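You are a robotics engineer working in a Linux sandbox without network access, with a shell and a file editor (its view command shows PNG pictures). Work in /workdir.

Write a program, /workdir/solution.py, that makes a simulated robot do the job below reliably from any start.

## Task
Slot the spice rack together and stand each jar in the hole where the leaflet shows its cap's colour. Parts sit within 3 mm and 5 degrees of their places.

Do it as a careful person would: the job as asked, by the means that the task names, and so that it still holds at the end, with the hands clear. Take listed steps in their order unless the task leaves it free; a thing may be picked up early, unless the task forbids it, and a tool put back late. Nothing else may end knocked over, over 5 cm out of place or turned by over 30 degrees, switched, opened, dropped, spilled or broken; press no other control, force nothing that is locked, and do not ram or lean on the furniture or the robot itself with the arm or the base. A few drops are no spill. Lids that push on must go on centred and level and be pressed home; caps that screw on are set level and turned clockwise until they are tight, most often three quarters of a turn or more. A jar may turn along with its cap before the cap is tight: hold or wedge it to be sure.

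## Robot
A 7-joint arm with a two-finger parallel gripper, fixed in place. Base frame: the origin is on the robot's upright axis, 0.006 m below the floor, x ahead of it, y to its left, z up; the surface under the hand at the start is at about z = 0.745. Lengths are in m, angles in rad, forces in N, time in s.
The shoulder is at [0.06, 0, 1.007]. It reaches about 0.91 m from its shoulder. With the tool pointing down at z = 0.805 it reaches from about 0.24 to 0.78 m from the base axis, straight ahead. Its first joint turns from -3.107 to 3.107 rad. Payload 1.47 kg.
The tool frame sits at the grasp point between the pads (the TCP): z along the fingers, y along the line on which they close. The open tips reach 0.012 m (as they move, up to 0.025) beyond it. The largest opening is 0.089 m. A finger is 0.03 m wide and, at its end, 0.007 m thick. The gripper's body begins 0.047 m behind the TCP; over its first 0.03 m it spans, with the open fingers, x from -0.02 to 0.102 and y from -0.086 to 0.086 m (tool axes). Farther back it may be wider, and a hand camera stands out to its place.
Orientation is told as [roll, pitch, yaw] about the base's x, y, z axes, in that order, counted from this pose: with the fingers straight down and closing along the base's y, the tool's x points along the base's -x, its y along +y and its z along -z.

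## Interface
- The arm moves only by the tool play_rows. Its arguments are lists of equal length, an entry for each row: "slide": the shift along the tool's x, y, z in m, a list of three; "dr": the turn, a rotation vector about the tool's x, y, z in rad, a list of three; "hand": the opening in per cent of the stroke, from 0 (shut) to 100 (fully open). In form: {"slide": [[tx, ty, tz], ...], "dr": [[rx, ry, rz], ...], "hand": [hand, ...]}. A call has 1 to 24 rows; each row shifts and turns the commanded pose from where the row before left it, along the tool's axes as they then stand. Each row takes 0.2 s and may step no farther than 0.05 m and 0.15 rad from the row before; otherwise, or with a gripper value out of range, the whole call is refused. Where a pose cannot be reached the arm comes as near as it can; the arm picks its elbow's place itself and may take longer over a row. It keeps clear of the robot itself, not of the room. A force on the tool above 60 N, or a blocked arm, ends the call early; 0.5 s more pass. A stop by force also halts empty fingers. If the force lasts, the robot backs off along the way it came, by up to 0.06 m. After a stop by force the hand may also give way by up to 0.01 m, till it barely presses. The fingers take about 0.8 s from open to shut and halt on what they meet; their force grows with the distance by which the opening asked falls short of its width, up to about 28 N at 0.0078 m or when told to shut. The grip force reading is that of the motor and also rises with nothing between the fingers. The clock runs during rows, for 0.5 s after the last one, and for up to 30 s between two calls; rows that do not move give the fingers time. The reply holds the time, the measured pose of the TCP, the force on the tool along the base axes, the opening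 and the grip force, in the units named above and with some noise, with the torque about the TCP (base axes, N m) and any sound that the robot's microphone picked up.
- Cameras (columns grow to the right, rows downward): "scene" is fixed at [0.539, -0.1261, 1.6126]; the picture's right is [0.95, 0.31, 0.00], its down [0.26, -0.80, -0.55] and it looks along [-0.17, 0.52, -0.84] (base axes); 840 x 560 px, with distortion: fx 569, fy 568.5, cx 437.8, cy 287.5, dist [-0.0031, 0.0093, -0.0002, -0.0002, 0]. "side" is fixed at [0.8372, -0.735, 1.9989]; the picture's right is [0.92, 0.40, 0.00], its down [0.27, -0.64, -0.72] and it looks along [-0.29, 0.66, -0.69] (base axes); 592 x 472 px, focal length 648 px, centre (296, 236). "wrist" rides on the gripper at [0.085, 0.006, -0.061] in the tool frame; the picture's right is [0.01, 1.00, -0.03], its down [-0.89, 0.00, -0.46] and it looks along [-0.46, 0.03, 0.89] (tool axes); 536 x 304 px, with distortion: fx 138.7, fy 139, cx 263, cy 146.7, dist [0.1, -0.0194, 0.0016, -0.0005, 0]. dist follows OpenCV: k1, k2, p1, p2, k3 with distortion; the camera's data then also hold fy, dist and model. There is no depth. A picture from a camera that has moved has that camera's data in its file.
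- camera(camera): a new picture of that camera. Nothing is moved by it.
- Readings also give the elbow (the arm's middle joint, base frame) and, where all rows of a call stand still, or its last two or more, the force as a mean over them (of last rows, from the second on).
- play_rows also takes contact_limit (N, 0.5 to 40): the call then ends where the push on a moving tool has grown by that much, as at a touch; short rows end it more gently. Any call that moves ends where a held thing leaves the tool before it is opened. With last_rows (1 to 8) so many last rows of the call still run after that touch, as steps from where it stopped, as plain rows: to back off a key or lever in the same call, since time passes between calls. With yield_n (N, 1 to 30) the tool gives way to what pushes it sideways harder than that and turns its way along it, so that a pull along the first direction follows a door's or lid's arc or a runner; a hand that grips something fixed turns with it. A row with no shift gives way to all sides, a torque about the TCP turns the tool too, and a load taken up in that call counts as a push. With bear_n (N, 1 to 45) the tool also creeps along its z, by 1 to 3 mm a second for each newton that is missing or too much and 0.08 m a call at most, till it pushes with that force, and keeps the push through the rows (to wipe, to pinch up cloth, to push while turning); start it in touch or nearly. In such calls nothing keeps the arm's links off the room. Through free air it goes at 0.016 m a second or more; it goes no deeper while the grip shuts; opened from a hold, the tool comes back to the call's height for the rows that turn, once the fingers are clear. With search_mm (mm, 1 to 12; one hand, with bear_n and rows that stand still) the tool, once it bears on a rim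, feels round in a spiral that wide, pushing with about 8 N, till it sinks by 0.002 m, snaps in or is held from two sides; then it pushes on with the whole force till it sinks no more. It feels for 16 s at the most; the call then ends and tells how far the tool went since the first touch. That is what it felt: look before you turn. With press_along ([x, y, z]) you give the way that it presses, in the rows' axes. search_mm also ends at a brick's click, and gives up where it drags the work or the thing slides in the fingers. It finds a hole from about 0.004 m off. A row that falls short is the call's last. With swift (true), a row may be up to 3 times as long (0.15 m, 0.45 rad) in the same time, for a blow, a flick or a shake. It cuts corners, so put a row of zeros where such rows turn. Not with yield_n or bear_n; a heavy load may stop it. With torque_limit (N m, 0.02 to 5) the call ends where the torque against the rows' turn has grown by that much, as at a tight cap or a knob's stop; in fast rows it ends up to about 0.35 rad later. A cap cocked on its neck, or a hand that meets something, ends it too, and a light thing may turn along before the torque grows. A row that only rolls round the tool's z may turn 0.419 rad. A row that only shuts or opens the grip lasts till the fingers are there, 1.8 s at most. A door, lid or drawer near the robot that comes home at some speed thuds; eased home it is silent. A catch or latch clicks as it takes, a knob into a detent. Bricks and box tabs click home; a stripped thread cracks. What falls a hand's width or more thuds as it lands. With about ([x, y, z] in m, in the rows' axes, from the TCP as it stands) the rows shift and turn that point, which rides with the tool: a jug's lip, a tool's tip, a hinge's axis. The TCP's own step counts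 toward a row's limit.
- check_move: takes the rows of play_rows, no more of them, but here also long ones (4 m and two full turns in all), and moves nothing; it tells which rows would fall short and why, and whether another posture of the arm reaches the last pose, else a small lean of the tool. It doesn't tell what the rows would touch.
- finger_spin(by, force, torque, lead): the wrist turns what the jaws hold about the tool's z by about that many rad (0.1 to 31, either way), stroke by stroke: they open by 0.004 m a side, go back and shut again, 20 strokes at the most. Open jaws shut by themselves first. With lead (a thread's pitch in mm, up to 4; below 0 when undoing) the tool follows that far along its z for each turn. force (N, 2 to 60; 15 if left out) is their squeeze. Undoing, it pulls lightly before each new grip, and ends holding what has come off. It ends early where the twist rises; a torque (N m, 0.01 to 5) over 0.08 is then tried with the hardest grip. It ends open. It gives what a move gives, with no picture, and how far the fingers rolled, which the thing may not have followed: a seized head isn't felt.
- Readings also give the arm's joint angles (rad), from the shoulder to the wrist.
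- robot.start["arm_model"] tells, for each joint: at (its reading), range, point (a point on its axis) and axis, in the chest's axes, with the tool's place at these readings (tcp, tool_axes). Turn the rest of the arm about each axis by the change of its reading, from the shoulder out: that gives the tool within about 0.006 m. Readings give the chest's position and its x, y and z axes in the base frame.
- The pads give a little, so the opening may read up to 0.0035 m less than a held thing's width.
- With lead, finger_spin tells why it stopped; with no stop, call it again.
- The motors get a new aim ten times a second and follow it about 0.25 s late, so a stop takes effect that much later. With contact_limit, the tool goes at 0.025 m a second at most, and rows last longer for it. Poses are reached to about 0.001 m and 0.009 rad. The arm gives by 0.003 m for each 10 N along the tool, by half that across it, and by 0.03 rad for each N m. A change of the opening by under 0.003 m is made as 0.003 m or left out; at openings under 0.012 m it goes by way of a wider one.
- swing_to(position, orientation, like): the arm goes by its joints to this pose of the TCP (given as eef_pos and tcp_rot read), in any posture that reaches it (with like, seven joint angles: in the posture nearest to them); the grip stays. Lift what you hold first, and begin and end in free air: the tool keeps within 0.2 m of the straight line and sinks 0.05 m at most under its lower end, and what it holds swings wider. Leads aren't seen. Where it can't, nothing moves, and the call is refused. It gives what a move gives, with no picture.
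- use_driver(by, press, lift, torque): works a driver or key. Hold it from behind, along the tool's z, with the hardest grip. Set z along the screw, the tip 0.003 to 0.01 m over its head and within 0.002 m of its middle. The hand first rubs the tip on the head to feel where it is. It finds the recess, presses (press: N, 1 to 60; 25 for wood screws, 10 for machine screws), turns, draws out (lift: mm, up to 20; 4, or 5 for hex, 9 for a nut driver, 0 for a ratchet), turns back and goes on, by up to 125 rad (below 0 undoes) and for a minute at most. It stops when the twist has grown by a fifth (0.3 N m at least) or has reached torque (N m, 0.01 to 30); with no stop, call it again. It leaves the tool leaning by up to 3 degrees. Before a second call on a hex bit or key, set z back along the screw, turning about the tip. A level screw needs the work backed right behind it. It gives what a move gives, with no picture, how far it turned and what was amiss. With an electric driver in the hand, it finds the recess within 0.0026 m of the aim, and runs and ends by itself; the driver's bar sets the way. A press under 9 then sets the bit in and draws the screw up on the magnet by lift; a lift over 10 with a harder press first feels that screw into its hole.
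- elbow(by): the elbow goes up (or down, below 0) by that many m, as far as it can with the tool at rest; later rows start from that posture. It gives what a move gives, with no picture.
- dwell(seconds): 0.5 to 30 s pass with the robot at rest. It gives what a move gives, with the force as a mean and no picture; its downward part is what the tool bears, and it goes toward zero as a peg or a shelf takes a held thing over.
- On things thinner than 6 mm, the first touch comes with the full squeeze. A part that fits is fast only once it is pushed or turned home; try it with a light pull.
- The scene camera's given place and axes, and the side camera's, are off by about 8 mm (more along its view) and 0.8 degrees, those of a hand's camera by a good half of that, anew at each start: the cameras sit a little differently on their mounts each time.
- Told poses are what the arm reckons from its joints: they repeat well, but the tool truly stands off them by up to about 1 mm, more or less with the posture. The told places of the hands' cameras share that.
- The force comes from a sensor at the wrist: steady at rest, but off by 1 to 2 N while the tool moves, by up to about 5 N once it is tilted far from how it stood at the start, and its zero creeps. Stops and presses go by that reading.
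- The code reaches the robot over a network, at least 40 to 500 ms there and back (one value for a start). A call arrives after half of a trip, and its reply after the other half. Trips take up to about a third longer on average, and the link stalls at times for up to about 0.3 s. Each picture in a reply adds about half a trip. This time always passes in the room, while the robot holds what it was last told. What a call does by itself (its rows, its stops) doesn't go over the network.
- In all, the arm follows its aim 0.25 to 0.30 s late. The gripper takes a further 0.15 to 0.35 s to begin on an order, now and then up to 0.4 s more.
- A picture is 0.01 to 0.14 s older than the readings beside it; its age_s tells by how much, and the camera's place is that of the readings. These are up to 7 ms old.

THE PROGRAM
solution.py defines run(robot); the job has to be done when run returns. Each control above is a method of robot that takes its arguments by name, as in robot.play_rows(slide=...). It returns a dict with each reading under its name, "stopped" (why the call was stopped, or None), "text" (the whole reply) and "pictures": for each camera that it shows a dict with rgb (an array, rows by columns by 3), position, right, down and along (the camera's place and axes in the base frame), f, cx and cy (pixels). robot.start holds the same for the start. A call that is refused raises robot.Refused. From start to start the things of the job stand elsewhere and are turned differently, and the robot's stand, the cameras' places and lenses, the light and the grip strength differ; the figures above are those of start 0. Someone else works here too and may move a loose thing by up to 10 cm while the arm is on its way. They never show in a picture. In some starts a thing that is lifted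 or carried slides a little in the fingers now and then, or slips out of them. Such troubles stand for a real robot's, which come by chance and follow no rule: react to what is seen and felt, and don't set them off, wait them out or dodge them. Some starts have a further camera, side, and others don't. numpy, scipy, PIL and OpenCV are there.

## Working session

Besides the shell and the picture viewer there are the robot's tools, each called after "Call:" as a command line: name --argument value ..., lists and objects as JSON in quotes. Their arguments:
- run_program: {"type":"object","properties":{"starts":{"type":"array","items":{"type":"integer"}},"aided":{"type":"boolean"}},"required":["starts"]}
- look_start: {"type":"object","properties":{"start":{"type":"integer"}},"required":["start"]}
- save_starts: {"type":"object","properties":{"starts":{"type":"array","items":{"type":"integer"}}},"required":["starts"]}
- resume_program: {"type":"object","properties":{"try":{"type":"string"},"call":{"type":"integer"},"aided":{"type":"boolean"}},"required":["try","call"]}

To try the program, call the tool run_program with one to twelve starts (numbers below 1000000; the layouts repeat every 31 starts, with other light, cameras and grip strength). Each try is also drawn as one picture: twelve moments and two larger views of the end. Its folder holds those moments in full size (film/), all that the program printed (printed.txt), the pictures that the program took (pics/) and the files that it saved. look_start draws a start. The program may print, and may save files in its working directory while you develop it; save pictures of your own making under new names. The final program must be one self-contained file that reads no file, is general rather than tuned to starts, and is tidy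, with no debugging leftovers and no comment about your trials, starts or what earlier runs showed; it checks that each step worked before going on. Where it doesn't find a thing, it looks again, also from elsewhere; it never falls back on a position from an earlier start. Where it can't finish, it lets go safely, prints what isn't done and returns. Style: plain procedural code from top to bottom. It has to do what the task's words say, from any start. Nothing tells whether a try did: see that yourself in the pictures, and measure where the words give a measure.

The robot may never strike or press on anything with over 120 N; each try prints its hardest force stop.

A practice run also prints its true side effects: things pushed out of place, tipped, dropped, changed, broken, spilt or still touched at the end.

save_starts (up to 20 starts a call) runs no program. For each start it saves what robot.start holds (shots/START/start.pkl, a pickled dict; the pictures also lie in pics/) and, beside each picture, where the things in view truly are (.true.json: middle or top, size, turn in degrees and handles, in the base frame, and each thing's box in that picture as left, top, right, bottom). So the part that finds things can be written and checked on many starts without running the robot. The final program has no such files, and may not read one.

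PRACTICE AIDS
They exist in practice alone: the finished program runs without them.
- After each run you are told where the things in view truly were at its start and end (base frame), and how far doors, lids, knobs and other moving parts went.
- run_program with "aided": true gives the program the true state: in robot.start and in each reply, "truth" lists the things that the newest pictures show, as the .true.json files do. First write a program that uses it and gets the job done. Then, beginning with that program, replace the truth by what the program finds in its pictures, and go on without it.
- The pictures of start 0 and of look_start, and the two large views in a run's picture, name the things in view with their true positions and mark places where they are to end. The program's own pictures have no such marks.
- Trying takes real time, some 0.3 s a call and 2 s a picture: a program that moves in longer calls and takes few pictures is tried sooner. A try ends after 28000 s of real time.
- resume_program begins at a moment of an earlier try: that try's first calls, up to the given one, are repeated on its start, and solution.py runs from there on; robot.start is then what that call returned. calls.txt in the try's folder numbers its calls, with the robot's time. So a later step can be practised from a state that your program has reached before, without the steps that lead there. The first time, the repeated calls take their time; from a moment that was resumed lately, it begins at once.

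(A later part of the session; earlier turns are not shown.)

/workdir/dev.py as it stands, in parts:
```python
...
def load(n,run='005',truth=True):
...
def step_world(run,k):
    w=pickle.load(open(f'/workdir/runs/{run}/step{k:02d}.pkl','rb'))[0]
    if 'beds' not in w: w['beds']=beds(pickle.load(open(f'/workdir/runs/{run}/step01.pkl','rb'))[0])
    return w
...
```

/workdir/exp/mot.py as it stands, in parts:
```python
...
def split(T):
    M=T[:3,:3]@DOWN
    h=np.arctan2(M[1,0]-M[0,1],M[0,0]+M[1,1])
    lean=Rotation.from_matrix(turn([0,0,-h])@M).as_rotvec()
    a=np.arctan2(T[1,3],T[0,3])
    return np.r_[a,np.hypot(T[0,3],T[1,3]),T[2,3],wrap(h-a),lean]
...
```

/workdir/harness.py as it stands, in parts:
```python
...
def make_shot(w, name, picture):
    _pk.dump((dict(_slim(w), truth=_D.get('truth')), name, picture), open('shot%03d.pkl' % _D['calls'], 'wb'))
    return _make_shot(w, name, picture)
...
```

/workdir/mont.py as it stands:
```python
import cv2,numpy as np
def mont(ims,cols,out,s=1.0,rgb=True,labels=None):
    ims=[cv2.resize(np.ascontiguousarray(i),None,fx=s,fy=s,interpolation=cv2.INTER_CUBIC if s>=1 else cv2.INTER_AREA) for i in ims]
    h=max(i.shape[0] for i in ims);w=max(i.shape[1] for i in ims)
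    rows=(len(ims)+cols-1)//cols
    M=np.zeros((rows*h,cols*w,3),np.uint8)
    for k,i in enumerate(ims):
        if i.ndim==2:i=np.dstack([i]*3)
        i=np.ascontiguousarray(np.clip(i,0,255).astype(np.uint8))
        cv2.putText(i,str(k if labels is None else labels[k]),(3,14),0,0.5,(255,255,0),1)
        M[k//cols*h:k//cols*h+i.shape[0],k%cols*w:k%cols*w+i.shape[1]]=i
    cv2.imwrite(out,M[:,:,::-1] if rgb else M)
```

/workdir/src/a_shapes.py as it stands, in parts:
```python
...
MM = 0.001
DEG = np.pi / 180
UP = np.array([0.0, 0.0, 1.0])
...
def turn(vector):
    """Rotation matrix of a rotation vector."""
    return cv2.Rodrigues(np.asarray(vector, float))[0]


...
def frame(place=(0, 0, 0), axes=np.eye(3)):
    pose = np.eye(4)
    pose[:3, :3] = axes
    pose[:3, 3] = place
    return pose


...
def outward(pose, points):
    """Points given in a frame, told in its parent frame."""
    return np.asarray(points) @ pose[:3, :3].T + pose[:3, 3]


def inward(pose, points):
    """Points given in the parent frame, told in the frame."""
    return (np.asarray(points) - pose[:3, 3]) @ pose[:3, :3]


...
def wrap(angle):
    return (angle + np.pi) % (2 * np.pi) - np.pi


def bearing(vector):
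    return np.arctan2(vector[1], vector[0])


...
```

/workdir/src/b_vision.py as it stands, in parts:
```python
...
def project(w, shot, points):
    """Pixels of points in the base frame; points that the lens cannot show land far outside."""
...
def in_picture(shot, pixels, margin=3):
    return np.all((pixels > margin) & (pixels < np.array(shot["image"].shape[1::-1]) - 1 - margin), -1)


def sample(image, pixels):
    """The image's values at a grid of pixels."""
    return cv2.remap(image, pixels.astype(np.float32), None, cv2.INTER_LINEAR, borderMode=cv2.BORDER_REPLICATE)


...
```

View /workdir/runs/013_start15/film.png

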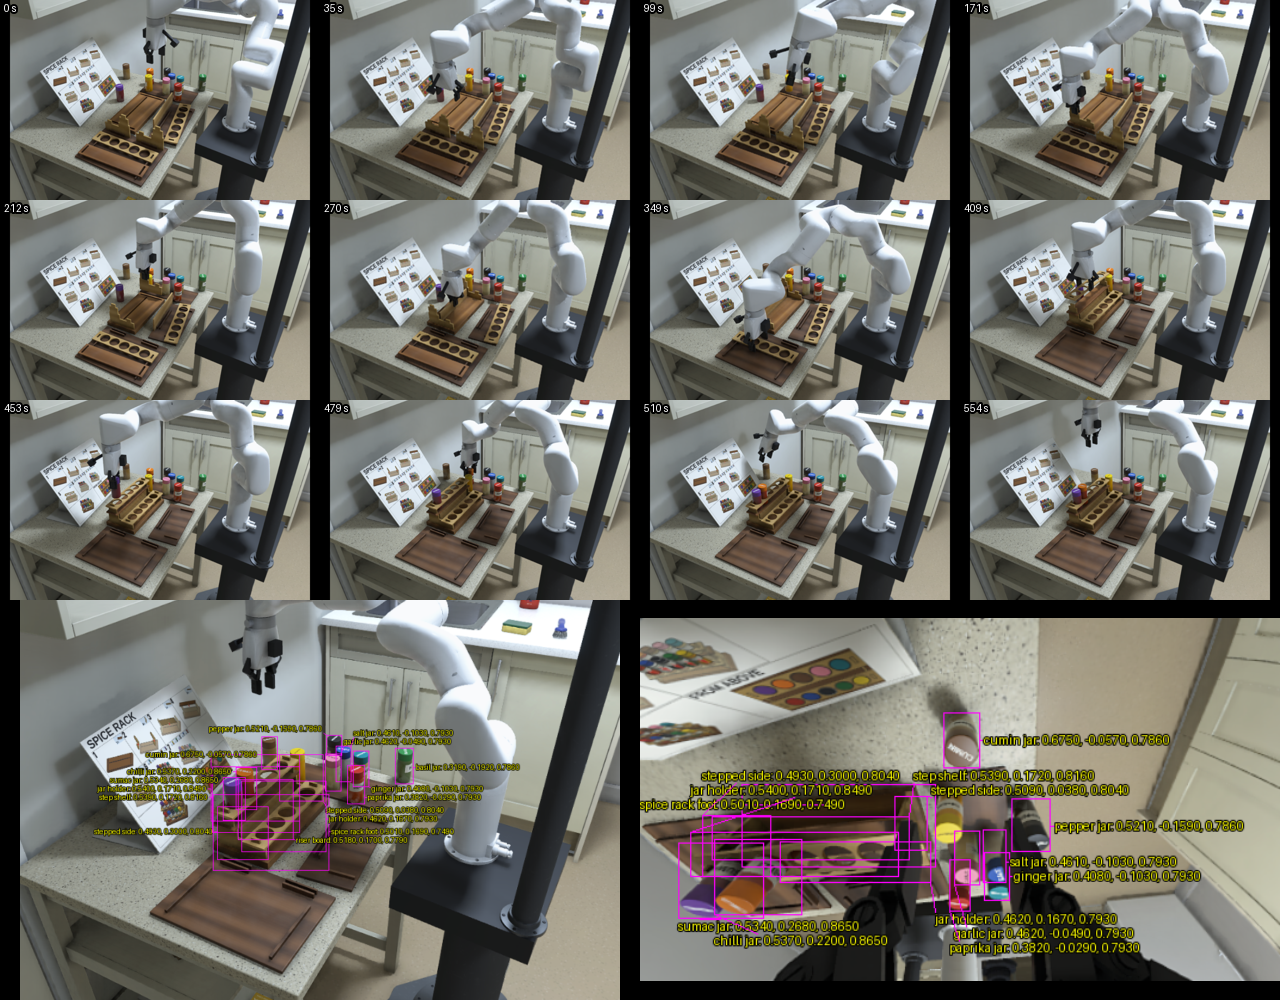

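View /workdir/runs/013_start7/film.png

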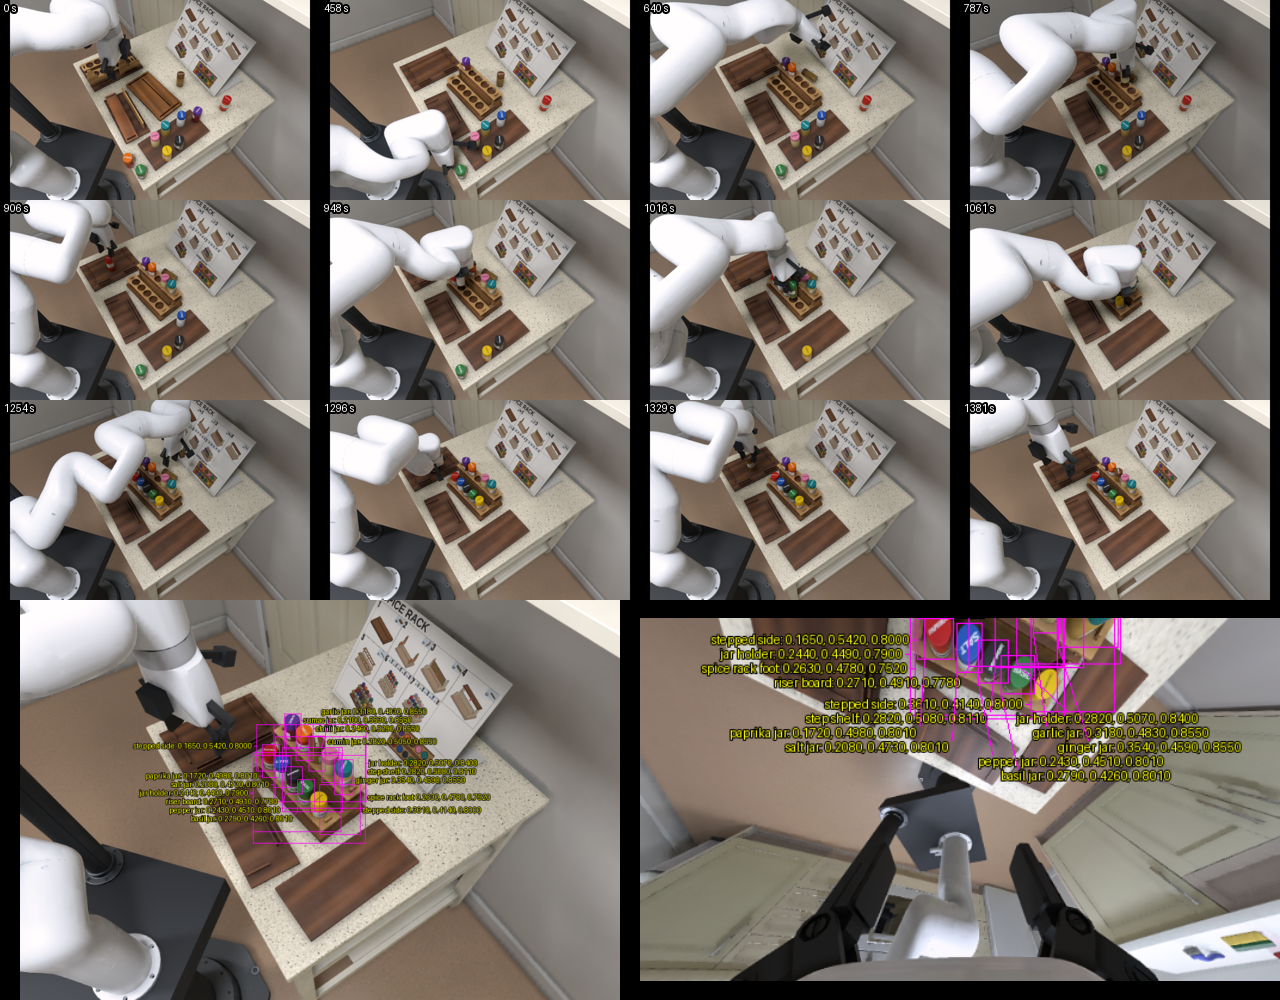

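```bash
cd /workdir && grep -n "" runs/013_start15/trace.txt | sed -n '/STEP 9/,$p' | cut -c1-220 | head -20; sed -n 225,236p runs/013_start15/calls.txt | cut -c1-260; echo; sed -n '/STEP 7/,/STEP 11/p' runs/013_start7/trace.txt | grep -v "refit\|match" | cut -c1-170 | head -90
```

```text
155:[222] STEP 9 brown jar real 764 cpu 84 sim 501 [0.611, 0.194, -0.195, 1.801, 0.033, 1.161, -1.042]
156:[222] plan brown jar direct rank 3 gap 12.0 there 11.6 slack 0.02 take [-0.12  0.69  0.83  0.07 -0.   -0.35] leave [ 0.33  0.51  0.91  1.29  0.   -0.35]
157:[225] refit brown jar 1.99 [91] [-0.6 -0.1 -0. ] [-0.  0.  0.]
158:[229] gripped 0.04 0.0392 [-0.3, -0.3, 0.4] [0.08, -0.04, 0.01]
159:[231] STOPPED stopped in row 8: the arm was blocked (hand on something outside); the commanded pose is now the measured one
160:[231] SETBACK the arm did not get where it was sent (stopped in row 8: the arm was blocked (hand on something outside); the commanded pose is now the measured one)
161:[232] STOPPED stopped in row 4: the arm was blocked; the commanded pose is now the measured one
162:[232] SETBACK free_hands the arm did not get where it was sent (stopped in row 4: the arm was blocked; the commanded pose is now the measured one)
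163:[233] STOPPED stopped in row 2: the arm was blocked (hand on something outside); the commanded pose is now the measured one
164:[233] SETBACK free_hands the arm did not get where it was sent (stopped in row 2: the arm was blocked (hand on something outside); the commanded pose is now the measured one)
165:[234] STOPPED stopped in row 3: the arm was blocked; the commanded pose is now the measured one
166:[234] SETBACK free_hands the arm did not get where it was sent (stopped in row 3: the arm was blocked; the commanded pose is now the measured one)
167:[235] STOPPED stopped in row 3: the arm was blocked (hand on something outside); the commanded pose is now the measured one
168:[235] SETBACK inspect the arm did not get where it was sent (stopped in row 3: the arm was blocked (hand on something outside); the commanded pose is now the measured one)
169:[236] STOPPED stopped in row 6: the arm was blocked; the commanded pose is now the measured one
170:[236] SETBACK inspect the arm did not get where it was sent (stopped in row 6: the arm was blocked; the commanded pose is now the measured one)
171:[237] STOPPED stopped in row 2: the arm was blocked; the commanded pose is now the measured one
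172:[237] SETBACK inspect the arm did not get where it was sent (stopped in row 2: the arm was blocked; the commanded pose is now the measured one)
173:[238] STOPPED stopped in row 2: the arm was blocked; the commanded pose is now the measured one
174:[238] SETBACK free_hands the arm did not get where it was sent (stopped in row 2: the arm was blocked; the commanded pose is now the measured one)
225 510.2 s camera
226 513.9 s play_rows
227 514.2 s camera
228 514.8 s camera
229 517.0 s play_rows
230 518.9 s play_rows
231 521.4 s play_rows
232 523.2 s play_rows
233 524.6 s play_rows
234 526.1 s play_rows
235 527.4 s play_rows
236 529.5 s play_rows

[188] STEP 7 purple jar real 643 cpu 71 sim 370 [1.33, 0.206, -0.365, 1.936, 0.089, 0.916, -0.051]
[188] plan purple jar direct rank 0 gap 12.0 there 11.8 slack 0.02 take [ 0.76  0.58  0.82  0.01 -0.   -0.  ] leave [ 1.31  0.57  0.89  0.9  -0.   -0.  ]
[195] gripped 0.0364 0.0349 [0.1, 0.8, 1.3] [-0.13, 0.02, -0.01]
[196] STOPPED stopped in row 5: the held thing left the tool; the commanded pose is now the measured one
[196] SETBACK the arm did not get where it was sent (stopped in row 5: the held thing left the tool; the commanded pose is now the measured one)
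[197] SETBACK free_hands the purple jar has slipped out of the fingers
[209] plan purple jar direct rank 1 gap 12.0 there 12.0 slack 0.02 take [ 0.76  0.58  0.84 -0.01  0.   -0.  ] leave [ 1.31  0.57  0.9  -0.14  0.   -0.  ]
[216] gripped 0.0361 0.0349 [-0.3, 0.9, 1.0] [-0.15, -0.05, -0.01]
[222] peck True [[0.4, 0.0, 17.7], [0.4, 0.0, 23.4]] [-0.4, 0.7, 0.6] [-0.13, -0.06, -0.01]
[223] down [ 0.2 -0.8  0.9] [-0.2, 1.0, 1.2] [-0.2, -0.02, -0.02]
[227] sits purple jar [ 0.9 -1.  -0.3] [-0.2  0.2  0. ]
[227] STEP 8 orange jar real 721 cpu 80 sim 446 [1.477, 0.337, -0.199, 1.599, 0.061, 1.196, 0.101]
[227] plan orange jar direct rank 1 gap 12.0 there 11.6 slack 0.02 take [ 0.57  0.26  0.83 -0.18 -0.    0.  ] leave [ 1.23  0.56  0.9   1.33 -0.   -0.  ]
[234] gripped 0.0353 0.0349 [-0.2, 0.3, 1.2] [-0.06, -0.05, -0.02]
[241] peck True [[-0.2, -0.4, 14.3], [-0.2, -0.6, 26.5]] [-0.1, 0.9, 0.7] [-0.12, -0.01, -0.02]
[242] down [-0.  -0.5  0.9] [0.0, 1.1, 1.2] [-0.09, -0.02, -0.02]
[246] sits orange jar [ 1.1 -0.6 -0.1] [0.3 0.4 0. ]
[246] STEP 9 brown jar real 764 cpu 83 sim 478 [1.604, 0.333, -0.419, 1.621, 0.108, 1.22, -1.4]
[246] plan brown jar direct rank 0 gap 12.0 there 11.5 slack 0.02 take [ 1.08  0.65  0.81  0.01  0.   -0.  ] leave [ 1.16  0.55  0.89  1.4  -0.   -0.  ]
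[253] gripped 0.0364 0.0349 [-0.2, 1.0, 1.3] [-0.16, -0.04, -0.02]
[255] STOPPED stopped in row 5: the held thing left the tool; the commanded pose is now the measured one
[255] SETBACK the brown jar has slipped out of the fingers
[259] STOPPED stopped in row 17: the arm was blocked (hand on something outside); the commanded pose is now the measured one
[259] SETBACK look_round the arm did not get where it was sent (stopped in row 17: the arm was blocked (hand on something outside); the commanded pose is now the measured
[263] STOPPED stopped in row 16: the arm was blocked; the commanded pose is now the measured one
[263] SETBACK look_round the arm did not get where it was sent (stopped in row 16: the arm was blocked; the commanded pose is now the measured one)
[266] STOPPED stopped in row 16: the arm was blocked (hand on something outside); the commanded pose is now the measured one
[266] SETBACK look_round the arm did not get where it was sent (stopped in row 16: the arm was blocked (hand on something outside); the commanded pose is now the measured
[266] plan brown jar direct rank 3 gap 12.0 there 10.9 slack 0.02 take [ 1.08  0.65  0.97  0.01  0.   -0.35] leave [ 1.15  0.55  0.9   1.41 -0.   -0.35]
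[269] SETBACK the brown jar is not where it was
[273] STOPPED stopped in row 17: the arm was blocked (hand on something outside); the commanded pose is now the measured one
[273] SETBACK look_round the arm did not get where it was sent (stopped in row 17: the arm was blocked (hand on something outside); the commanded pose is now the measured
[276] STOPPED stopped in row 16: the arm was blocked (hand on something outside); the commanded pose is now the measured one
[276] SETBACK look_round the arm did not get where it was sent (stopped in row 16: the arm was blocked (hand on something outside); the commanded pose is now the measured
[279] STOPPED stopped in row 16: the arm was blocked; the commanded pose is now the measured one
[279] SETBACK look_round the arm did not get where it was sent (stopped in row 16: the arm was blocked; the commanded pose is now the measured one)
[279] plan brown jar direct rank 4 gap 11.5 there 10.8 slack 0.02 take [ 1.07  0.65  0.97 -1.73 -0.    0.35] leave [ 1.15  0.55  0.9  -1.73  0.    0.35]
[282] SETBACK the brown jar is not where it was
[286] STOPPED stopped in row 17: the arm was blocked; the commanded pose is now the measured one
[286] SETBACK look_round the arm did not get where it was sent (stopped in row 17: the arm was blocked; the commanded pose is now the measured one)
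[289] STOPPED stopped in row 16: the arm was blocked (hand on something outside); the commanded pose is now the measured one
[289] SETBACK look_round the arm did not get where it was sent (stopped in row 16: the arm was blocked (hand on something outside); the commanded pose is now the measured
[292] STOPPED stopped in row 16: the arm was blocked (hand on something outside); the commanded pose is now the measured one
[292] SETBACK look_round the arm did not get where it was sent (stopped in row 16: the arm was blocked (hand on something outside); the commanded pose is now the measured
[292] plan brown jar direct rank 5 gap 12.0 there 10.5 slack 0.02 take [ 1.08  0.64  0.97  0.01  0.   -0.61] leave [ 1.14  0.55  0.9   1.42 -0.   -0.61]
[293] elbow [0.372, 0.239, 0.745, 1.904, -0.335, 0.454, 0.223]
[294]   now [0.372, 0.239, 0.745, 1.904, -0.335, 0.454, 0.223]
[296] SETBACK the brown jar is not where it was
[301] STOPPED stopped in row 16: the force on the tool passed its limit at 60 N (the readings are from after the stop); the commanded pose is now the measured one
[301] SETBACK look_round the arm did not get where it was sent (stopped in row 16: the force on the tool passed its limit at 60 N (the readings are from after the stop); 
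[304] STOPPED stopped in row 15: the arm was blocked; the commanded pose is now the measured one
[304] SETBACK look_round the arm did not get where it was sent (stopped in row 15: the arm was blocked; the commanded pose is now the measured one)
[307] STOPPED stopped in row 16: the force on the tool passed its limit at 60 N (the readings are from after the stop); the commanded pose is now the measured one
[307] SETBACK look_round the arm did not get where it was sent (stopped in row 16: the force on the tool passed its limit at 60 N (the readings are from after the stop); 
[307] plan brown jar direct rank 6 gap 12.0 there 10.7 slack 0.02 take [ 1.09  0.64  0.97 -0.52  0.   -0.78] leave [ 1.14  0.55  0.89  1.42 -0.   -0.79]
[310] SETBACK the brown jar is not where it was
[314] STOPPED stopped in row 16: the arm was blocked; the commanded pose is now the measured one
[314] SETBACK look_round the arm did not get where it was sent (stopped in row 16: the arm was blocked; the commanded pose is now the measured one)
[317] STOPPED stopped in row 16: the arm was blocked; the commanded pose is now the measured one
[317] SETBACK look_round the arm did not get where it was sent (stopped in row 16: the arm was blocked; the commanded pose is now the measured one)
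[320] STOPPED stopped in row 16: the arm was blocked (hand on something outside); the commanded pose is now the measured one
[320] SETBACK look_round the arm did not get where it was sent (stopped in row 16: the arm was blocked (hand on something outside); the commanded pose is now the measured
[320] plan brown jar direct rank 3 gap 12.0 there 10.9 slack 0.02 take [ 1.08  0.65  0.97  0.01  0.   -0.35] leave [ 1.15  0.55  0.9   1.41 -0.   -0.35]
[323] SETBACK the brown jar is not where it was
[327] STOPPED stopped in row 17: the arm was blocked; the commanded pose is now the measured one
[327] SETBACK look_round the arm did not get where it was sent (stopped in row 17: the arm was blocked; the commanded pose is now the measured one)
[330] STOPPED stopped in row 15: the arm was blocked; the commanded pose is now the measured one
[330] SETBACK look_round the arm did not get where it was sent (stopped in row 15: the arm was blocked; the commanded pose is now the measured one)
[333] STOPPED stopped in row 16: the arm was blocked; the commanded pose is now the measured one
[333] SETBACK look_round the arm did not get where it was sent (stopped in row 16: the arm was blocked; the commanded pose is now the measured one)
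[333] plan brown jar direct rank 8 gap 11.5 there 9.4 slack 0.02 take [ 1.06  0.65  0.96 -1.72 -0.    0.52] leave [ 1.14  0.55  0.88 -1.54  0.    0.52]
[334] STOPPED stopped in row 6: the arm was blocked; the commanded pose is now the measured one
[334] SETBACK the arm did not get where it was sent (stopped in row 6: the arm was blocked; the commanded pose is now the measured one)
[338] STOPPED stopped in row 17: the arm was blocked; the commanded pose is now the measured one
[338] SETBACK look_round the arm did not get where it was sent (stopped in row 17: the arm was blocked; the commanded pose is now the measured one)
[341] STOPPED stopped in row 16: the arm was blocked; the commanded pose is now the measured one
[341] SETBACK look_round the arm did not get where it was sent (stopped in row 16: the arm was blocked; the commanded pose is now the measured one)
[344] STOPPED stopped in row 16: the arm was blocked; the commanded pose is now the measured one
[344] SETBACK look_round the arm did not get where it was sent (stopped in row 16: the arm was blocked; the commanded pose is now the measured one)
[344] plan brown jar direct rank 7 gap 11.5 there 4.3 slack 0.02 take [ 1.06  0.65  0.96 -1.71 -0.    0.79] leave [ 1.13  0.56  0.88 -1.19  0.    0.79]
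[345] STOPPED stopped in row 6: the arm was blocked (hand on something outside); the commanded pose is now the measured one
[345] SETBACK the arm did not get where it was sent (stopped in row 6: the arm was blocked (hand on something outside); the commanded pose is now the measured one)
[349] STOPPED stopped in row 18: the arm was blocked; the commanded pose is now the measured one
[349] SETBACK look_round the arm did not get where it was sent (stopped in row 18: the arm was blocked; the commanded pose is now the measured one)
[352] STOPPED stopped in row 16: the arm was blocked; the commanded pose is now the measured one
[352] SETBACK look_round the arm did not get where it was sent (stopped in row 16: the arm was blocked; the commanded pose is now the measured one)
[355] STOPPED stopped in row 16: the arm was blocked (hand on something outside); the commanded pose is now the measured one
[355] SETBACK look_round the arm did not get where it was sent (stopped in row 16: the arm was blocked (hand on something outside); the commanded pose is now the measured
[355] STEP 10 pink jar real 1009 cpu 102 sim 769 [0.557, 0.677, 0.346, 0.855, -0.22, 1.63, 1.419]
[355] plan pink jar direct rank 0 gap 12.0 there 11.9 slack 0.02 take [ 0.71  0.38  0.82 -0.11  0.    0.  ] leave [ 1.08  0.55  0.89 -0.61  0.    0.  ]
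```

```bash
cd /workdir && cat dev.py t_held.py | cut -c1-220; ls shots | head -50; ls shots/0 shots/0/pics
```

```text
import pickle,json,glob,time,sys
for f in sorted(glob.glob('/workdir/src/*.py')): exec(compile(open(f).read(),f,'exec'))
from mont import mont
np.set_printoptions(suppress=True,linewidth=170,precision=3)
KIND={'spice rack foot':'foot','stepped side':'side','jar holder':'holder','riser board':'riser','step shelf':'shelf'}
class Rb: pass
def true_pose(t):
    k=KIND.get(t['name'],'jar');Z=turn([0,0,t['yaw']*DEG])
    R=Z
    if k=='side':R=Z@turn([0,0,np.pi/2])@ON_EDGE
    if k=='riser' or (k=='jar' and t['tilt']>45):R=Z@ON_EDGE
    return k,frame(t['centre'],R)
def world(st):
    rb=Rb();rb.start=st
    return dict(robot=rb,now=st,held=None,mm=MM,things=[],mount=dict(scene=np.eye(4),wrist=np.eye(4)),middle=np.array([0.4,0.38,0.74]),table=0.74,leaflet=None)
def load(n,run='005',truth=True):
    st,L=pickle.load(open(f'/workdir/runs/{run}_start{n}/log.pkl','rb'))
    w=world(st)
    T=list(st['truth'])
    for l in L:
        for t in l['truth'] or []:
            if 'jar' in t['name'] and t['name'] not in [u['name'] for u in T]: T.append(t)
    w['middle']=np.array(T[0]['centre'])
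    w['table']=T[0]['foot_top_z'][0]
    if truth:
        w['things']=[dict(zip(('kind','pose'),true_pose(t)),name=t['name']) for t in T]
        w['mm']=T[0]['size'][0]/270
    shots=[]
    for l in L:
        w['now']=l['now'];shots.append(make_shot(w,l['name'],l['pic']))
    return w,shots,T
def draw(w,shot,things=None,s=2,box=None):
    im=np.clip(shot['image']*170,0,255).astype(np.uint8)
    im=cv2.resize(im,None,fx=s,fy=s,interpolation=cv2.INTER_CUBIC)
    for t in things or w['things']:
        if t['pose'] is None: continue
        e=visible_edges(w,shot,t)
        if len(e[0])<3:continue
        P,r,m,q=measure_edges(w,shot,t,e,0.001)
        for uv,mi,qi in zip(project(w,shot,P),m,q):
            cv2.circle(im,tuple(np.round((uv+0.5)*s-0.5).astype(int)),1,(0,255,0) if abs(mi)<1 and qi>0.3 else (255,0,0),-1)
    if box: im=im[int(box[1]*s):int(box[3]*s),int(box[0]*s):int(box[2]*s)]
    return im

def trace(*a): print(*a)
NAMES=dict(paprika='red',chilli='orange',turmeric='yellow',basil='green',ginger='teal',salt='blue',sumac='purple',garlic='pink',cumin='brown',pepper='black')
def kit():
    return [dict(kind=k,tone=t,name=k,pose=None) for k,t in [('foot','dark wood'),('holder','light wood'),('holder','light wood'),('riser','light wood'),('side','light wood'),('side','light wood'),('shelf','dark wood')]]
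def compare(w,T):
    s=''
    for t in w['things']:
        if t['pose'] is None: s+=' %s:NONE'%t['name'];continue
        c=[true_pose(u)[1] for u in T if true_pose(u)[0]==t['kind'] and (t['kind']!='jar' or NAMES[u['name'].split()[0]]==t['tone'])]
        if not c: s+=' %s:?'%t['name'];continue
        p=min(c,key=lambda p:apart(p,t['pose']));ax=2 if t['kind']=='jar' else 0
        d=p[:3,ax]@t['pose'][:3,ax]
        if t['kind'] in('holder','shelf','riser'):d=abs(d)
        s+=' %s:%.1f/%.0f'%(t['name'][:3],apart(p,t['pose'])*1000,np.arccos(np.clip(d,-1,1))/DEG)
    return s
def plan_text(p):
    return 'None' if p is None else 'rank %d gap %.1f there %.1f slack %s take %s leave %s'%(p['rank'],p['gap']/MM,p['there']/MM,p['slack'],np.round(to_polar(p['take'])[:6],2),np.round(to_polar(p['leave'])[:6],2))
QUIET=[False]
def trace(*a,**k):
    if a[0]=='note': a[1].update(k); return
    if not QUIET[0]: print(*a)
def step_world(run,k):
    w=pickle.load(open(f'/workdir/runs/{run}/step{k:02d}.pkl','rb'))[0]
    if 'beds' not in w: w['beds']=beds(pickle.load(open(f'/workdir/runs/{run}/step01.pkl','rb'))[0])
    return w
import os
def top_view(w,shots=None,marks=(),z=0,res=0.002,span=0.55):
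    line=np.arange(-span,span,res)
    grid=np.r_[w['middle'][:2],w['table']+z]+np.stack(np.meshgrid(line,-line,0.0),-1)[:,:,0]
    L=[]
    for s in shots or w['survey']:
        px=project(w,s,grid);seen=in_picture(s,px)*sample(clear_of_robot(w,s),px/4)>0.9
        c=sample(s['image'],px);c[~seen]=np.nan;L.append(c)
    import warnings;warnings.simplefilter('ignore')
    im=np.clip(np.nan_to_num(np.nanmedian(L,0))*170,0,255).astype(np.uint8)
    P=lambda p:(int((p[0]-w['middle'][0]+span)/res),int((-(p[1]-w['middle'][1])+span)/res))
    for t in obstacles(w):
        for p in outward(t['pose'],surface_points(w,t['kind']))[::3]: cv2.circle(im,P(p),0,(255,0,255),-1)
    for r in (.3,.5,.68): cv2.circle(im,P(SHOULDER),int(r/res),(0,200,255),1)
    for p in marks: cv2.circle(im,P(p),4,(0,255,0),-1)
    return im
from dev import *
import os
def shots_of(run):
    return sorted(int(f[-7:-4]) for f in glob.glob(f'runs/{run}/shot*.pkl'))
def get(run,ks):
    out=[]
    for k in ks:
        w,n,p=pickle.load(open(f'runs/{run}/shot{k:03d}.pkl','rb'));out.append(make_shot(w,n,p))
    return w,out
def truth_of(w,t):
    c=[true_pose(u)[1] for u in w['truth'] if true_pose(u)[0]==t['kind'] and 'leaflet' not in u['name'] and (t['kind']!='jar' or NAMES.get(u['name'].split()[0])==t['tone'])]
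    return min(c,key=lambda p:apart(p,t['pose'])) if c else None
if __name__=='__main__':
  import dev
  dev.trace=lambda *a:0
  for run in sys.argv[1:]:
    ks=shots_of(run)
    for k in ks:
        w,n,p=pickle.load(open(f'runs/{run}/shot{k:03d}.pkl','rb'))
        if n!='wrist' or w['held'] is None: continue
        w,S=get(run,[k,k+1]);L=w['held'];T=truth_of(w,L)
        if T is None: continue
        R=tool_pose(w['now'])[:3,:3]
        p0=L['pose'].copy()
        ok=measure_grip(w,S)
        print(run,k,L['name'].ljust(11),ok,'prior-true',np.round((p0-T)[:3,3]@R/MM,1),'meas-true',np.round((L['pose']-T)[:3,3]@R/MM,1),'rot',np.round(rotvec(L['pose']@inverse(p0))@R/DEG,1))
0
1
10
11
13
14
15
2
3
4
5
6
7
8
9
shots/0:
pics
start.pkl

shots/0/pics:
000_scene.json
000_scene.png
000_scene.true.json
000_side.json
000_side.png
000_side.true.json
000_wrist.json
000_wrist.png
000_wrist.true.json
```

```bash
cd /workdir && cat > t_x.py <<'E'
from dev import *
from PIL import Image
ims=[]
for n in [0,1,2,3,4,5,6,7,8,9,10,11,13,14,15]:
    f=f'shots/{n}/pics/000_side.png'
    if os.path.exists(f): ims.append(np.array(Image.open(f).convert('RGB').resize((500,400))));print(n,end=' ')
mont(ims,3,'v/a.png',1)
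E
python3 t_x.py; python3 -c "
import json
for t in json.load(open('/workdir/shots/0/pics/000_side.true.json')): print(t if 'jar' not in t['name'] else t['name'])" | cut -c1-200
```

```text
0 1 2 3 4 5 6 7 8 9 10 11 13 14 15 Traceback (most recent call last):
  File "<string>", line 3, in <module>
    for t in json.load(open('/workdir/shots/0/pics/000_side.true.json')): print(t if 'jar' not in t['name'] else t['name'])
                                                                                                  ~^^^^^^^^
TypeError: string indices must be integers, not 'str'
```

View /workdir/v/a.png

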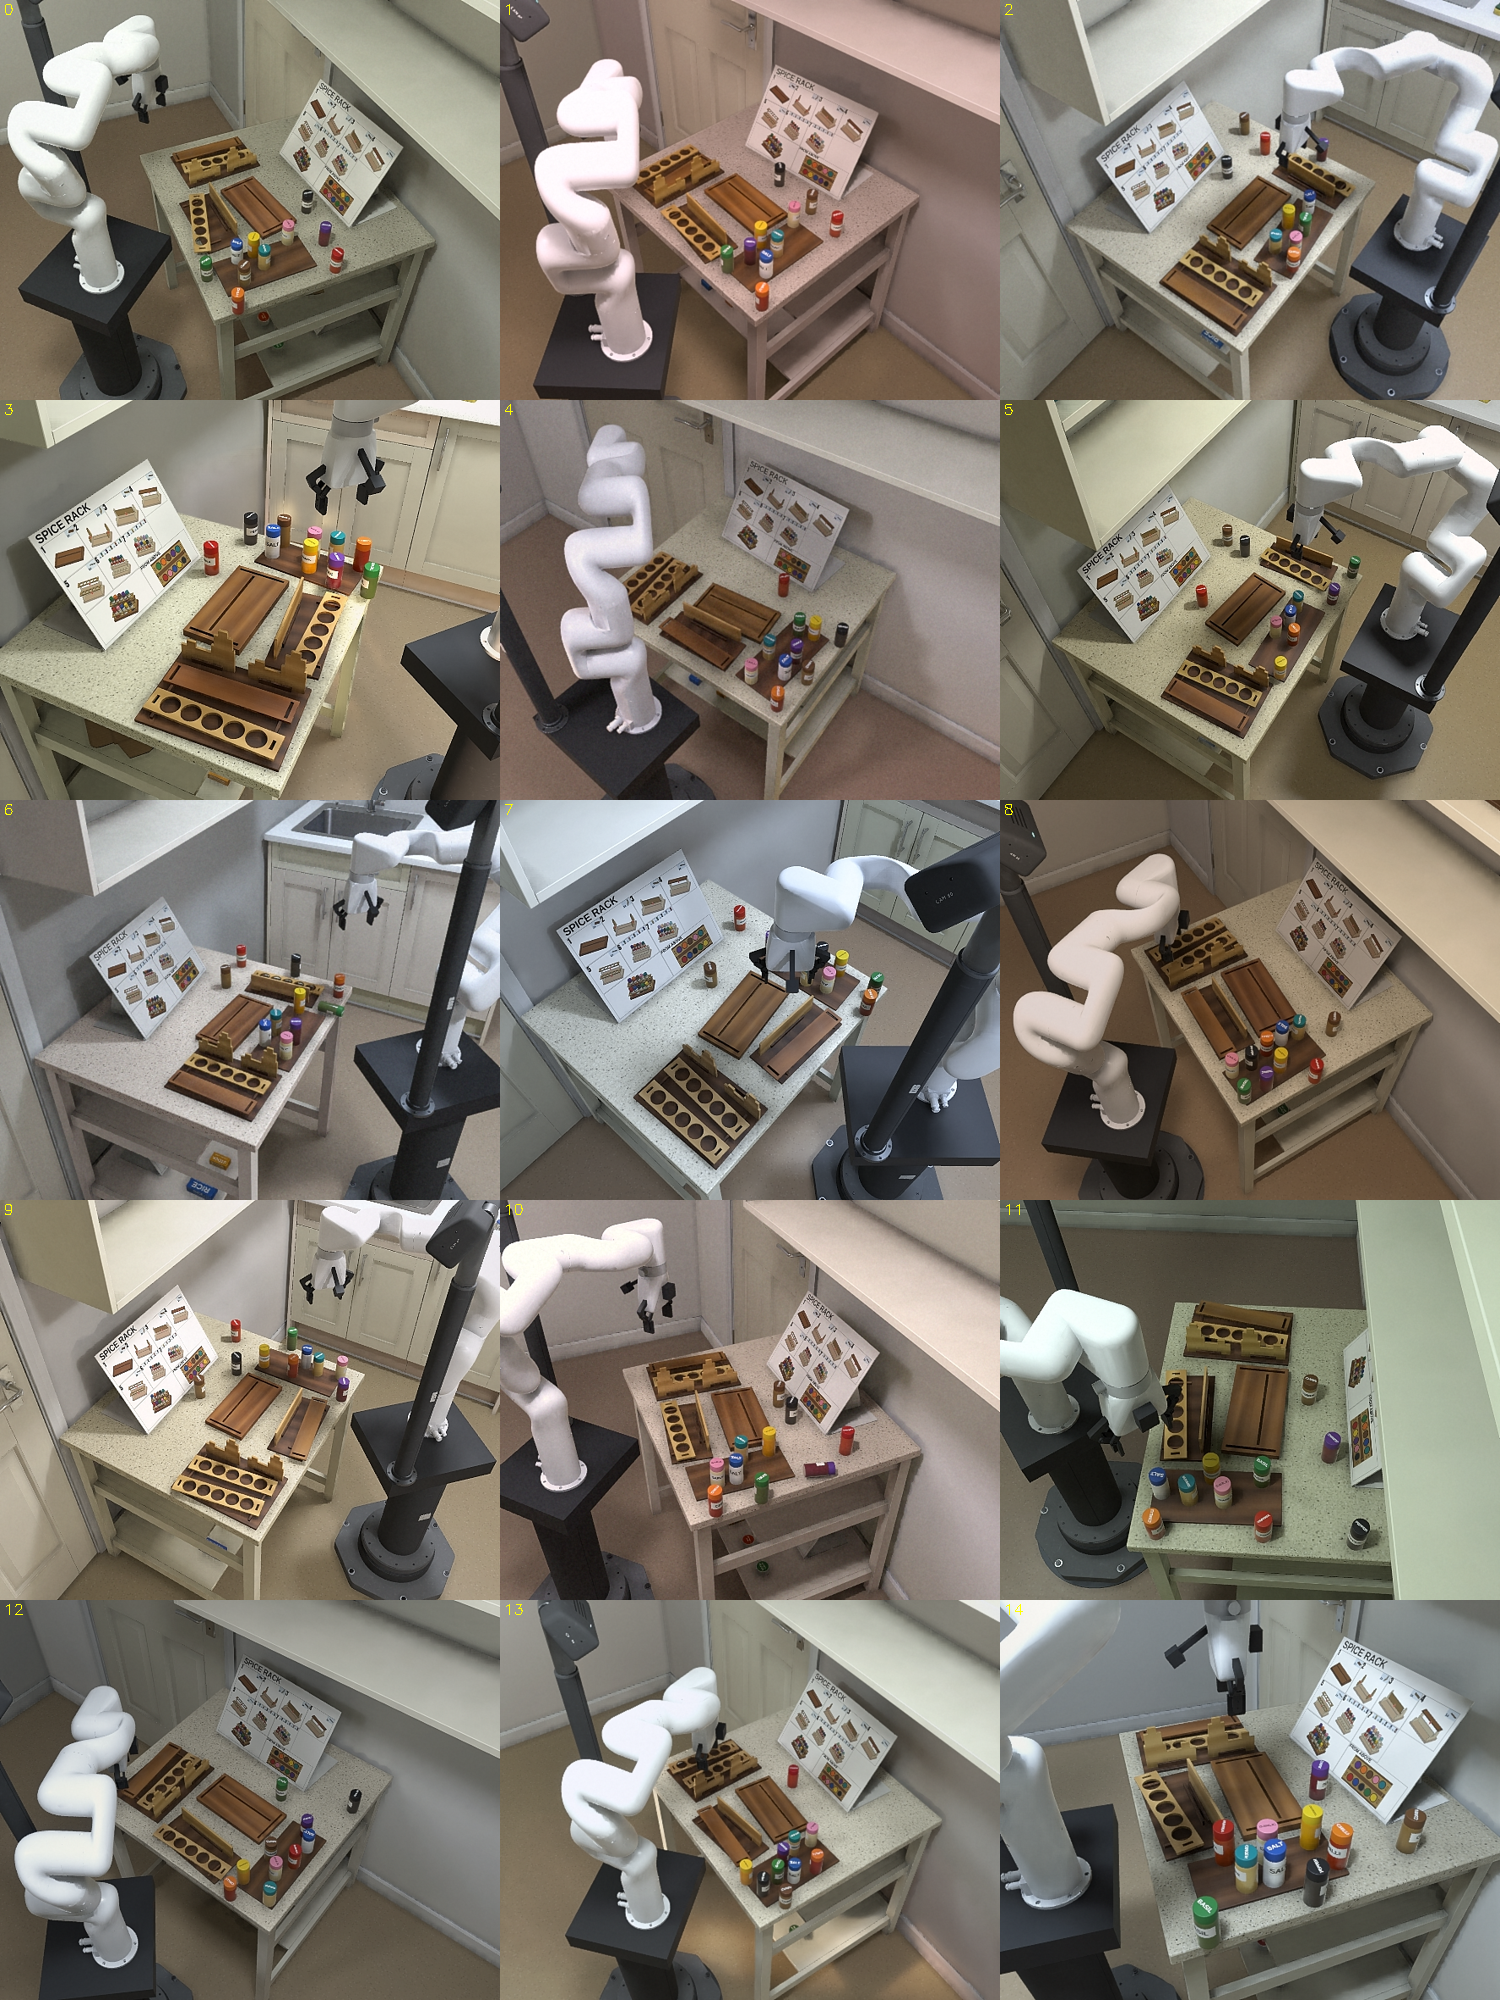

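```bash
cd /workdir && cat > t_x.py <<'E'
from dev import *
from PIL import Image
print([ (k,type(v)) for k,v in json.load(open('/workdir/shots/0/pics/000_side.true.json')).items()])
ims=[]
for run in sorted(glob.glob('runs/013_*')+glob.glob('runs/012_*'),key=lambda d:int(d.split('start')[1])):
    n=int(run.split('start')[1]); w=step_world(run[5:],1)
    st=pickle.load(open(f'shots/{n}/start.pkl','rb'))
    w['now']=st;w['mount']['side']=np.eye(4)
    L=w['leaflet']['pose'];F=w['foot']['pose']
    Lf=frame(np.r_[L[:2,3],w['table']],turn(bearing(L[:,0])*UP))
    print(n,'foot in leaflet',np.round(inward(Lf,F[:3,3])/MM),round(wrap(bearing(F[:,0])-bearing(L[:,0]))/DEG,1),'robot',np.round(inward(Lf,[0,0,0.745])/MM),'leaf yaw',round(bearing(L[:,0])/DEG))
    xs=np.arange(-0.65,0.65,0.003);ys=np.arange(0.3,-0.75,-0.003)
    grid=outward(Lf,np.stack(np.meshgrid(xs,ys,0.0),-1)[:,:,0])
    s=make_shot(w,'scene',st['pictures']['scene'])
    px=project(w,s,grid);im=np.clip(sample(s['image'],px)*170,0,255).astype(np.uint8);im[~in_picture(s,px)]=0
    for x in (-0.45,0,0.45): cv2.line(im,(int((x+.65)/.003),0),(int((x+.65)/.003),999),(255,0,0))
    for y in (0.1,0,-0.55): cv2.line(im,(0,int((.3-y)/.003)),(999,int((.3-y)/.003)),(255,0,0))
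    ims.append(im)
mont(ims,4,'v/a.png',1)
E
python3 t_x.py
```

```text
[('time_s', <class 'float'>), ('things', <class 'list'>)]
0 foot in leaflet [ -10. -279.    8.] 4.3 robot [ -34. -842.   -0.] leaf yaw -38
1 foot in leaflet [   6. -294.    9.] -5.7 robot [  99. -893.   10.] leaf yaw -42
3 foot in leaflet [  65. -275.   10.] 1.0 robot [ 205. -940.   11.] leaf yaw -53
4 foot in leaflet [  82. -312.    9.] 11.5 robot [ 140. -818.   12.] leaf yaw -93
5 foot in leaflet [  90. -300.    9.] -5.3 robot [ 313. -805.    5.] leaf yaw -92
6 foot in leaflet [ -35. -294.    8.] -9.1 robot [  18. -936.    1.] leaf yaw -40
7 foot in leaflet [  43. -313.    9.] 8.2 robot [ 161. -843.    3.] leaf yaw -41
8 foot in leaflet [   8. -290.    9.] -6.3 robot [  91. -879.   11.] leaf yaw -49
9 foot in leaflet [  48. -277.    9.] -2.0 robot [ 236. -867.    2.] leaf yaw -44
10 foot in leaflet [  33. -276.    9.] -8.6 robot [   7. -868.   -4.] leaf yaw -42
11 foot in leaflet [   7. -303.    9.] -4.0 robot [   3. -850.    9.] leaf yaw -39
14 foot in leaflet [  65. -280.    9.] -2.2 robot [ 156. -833.    6.] leaf yaw -44
15 foot in leaflet [ -18. -281.   10.] -8.2 robot [  43. -801.    5.] leaf yaw -78
```

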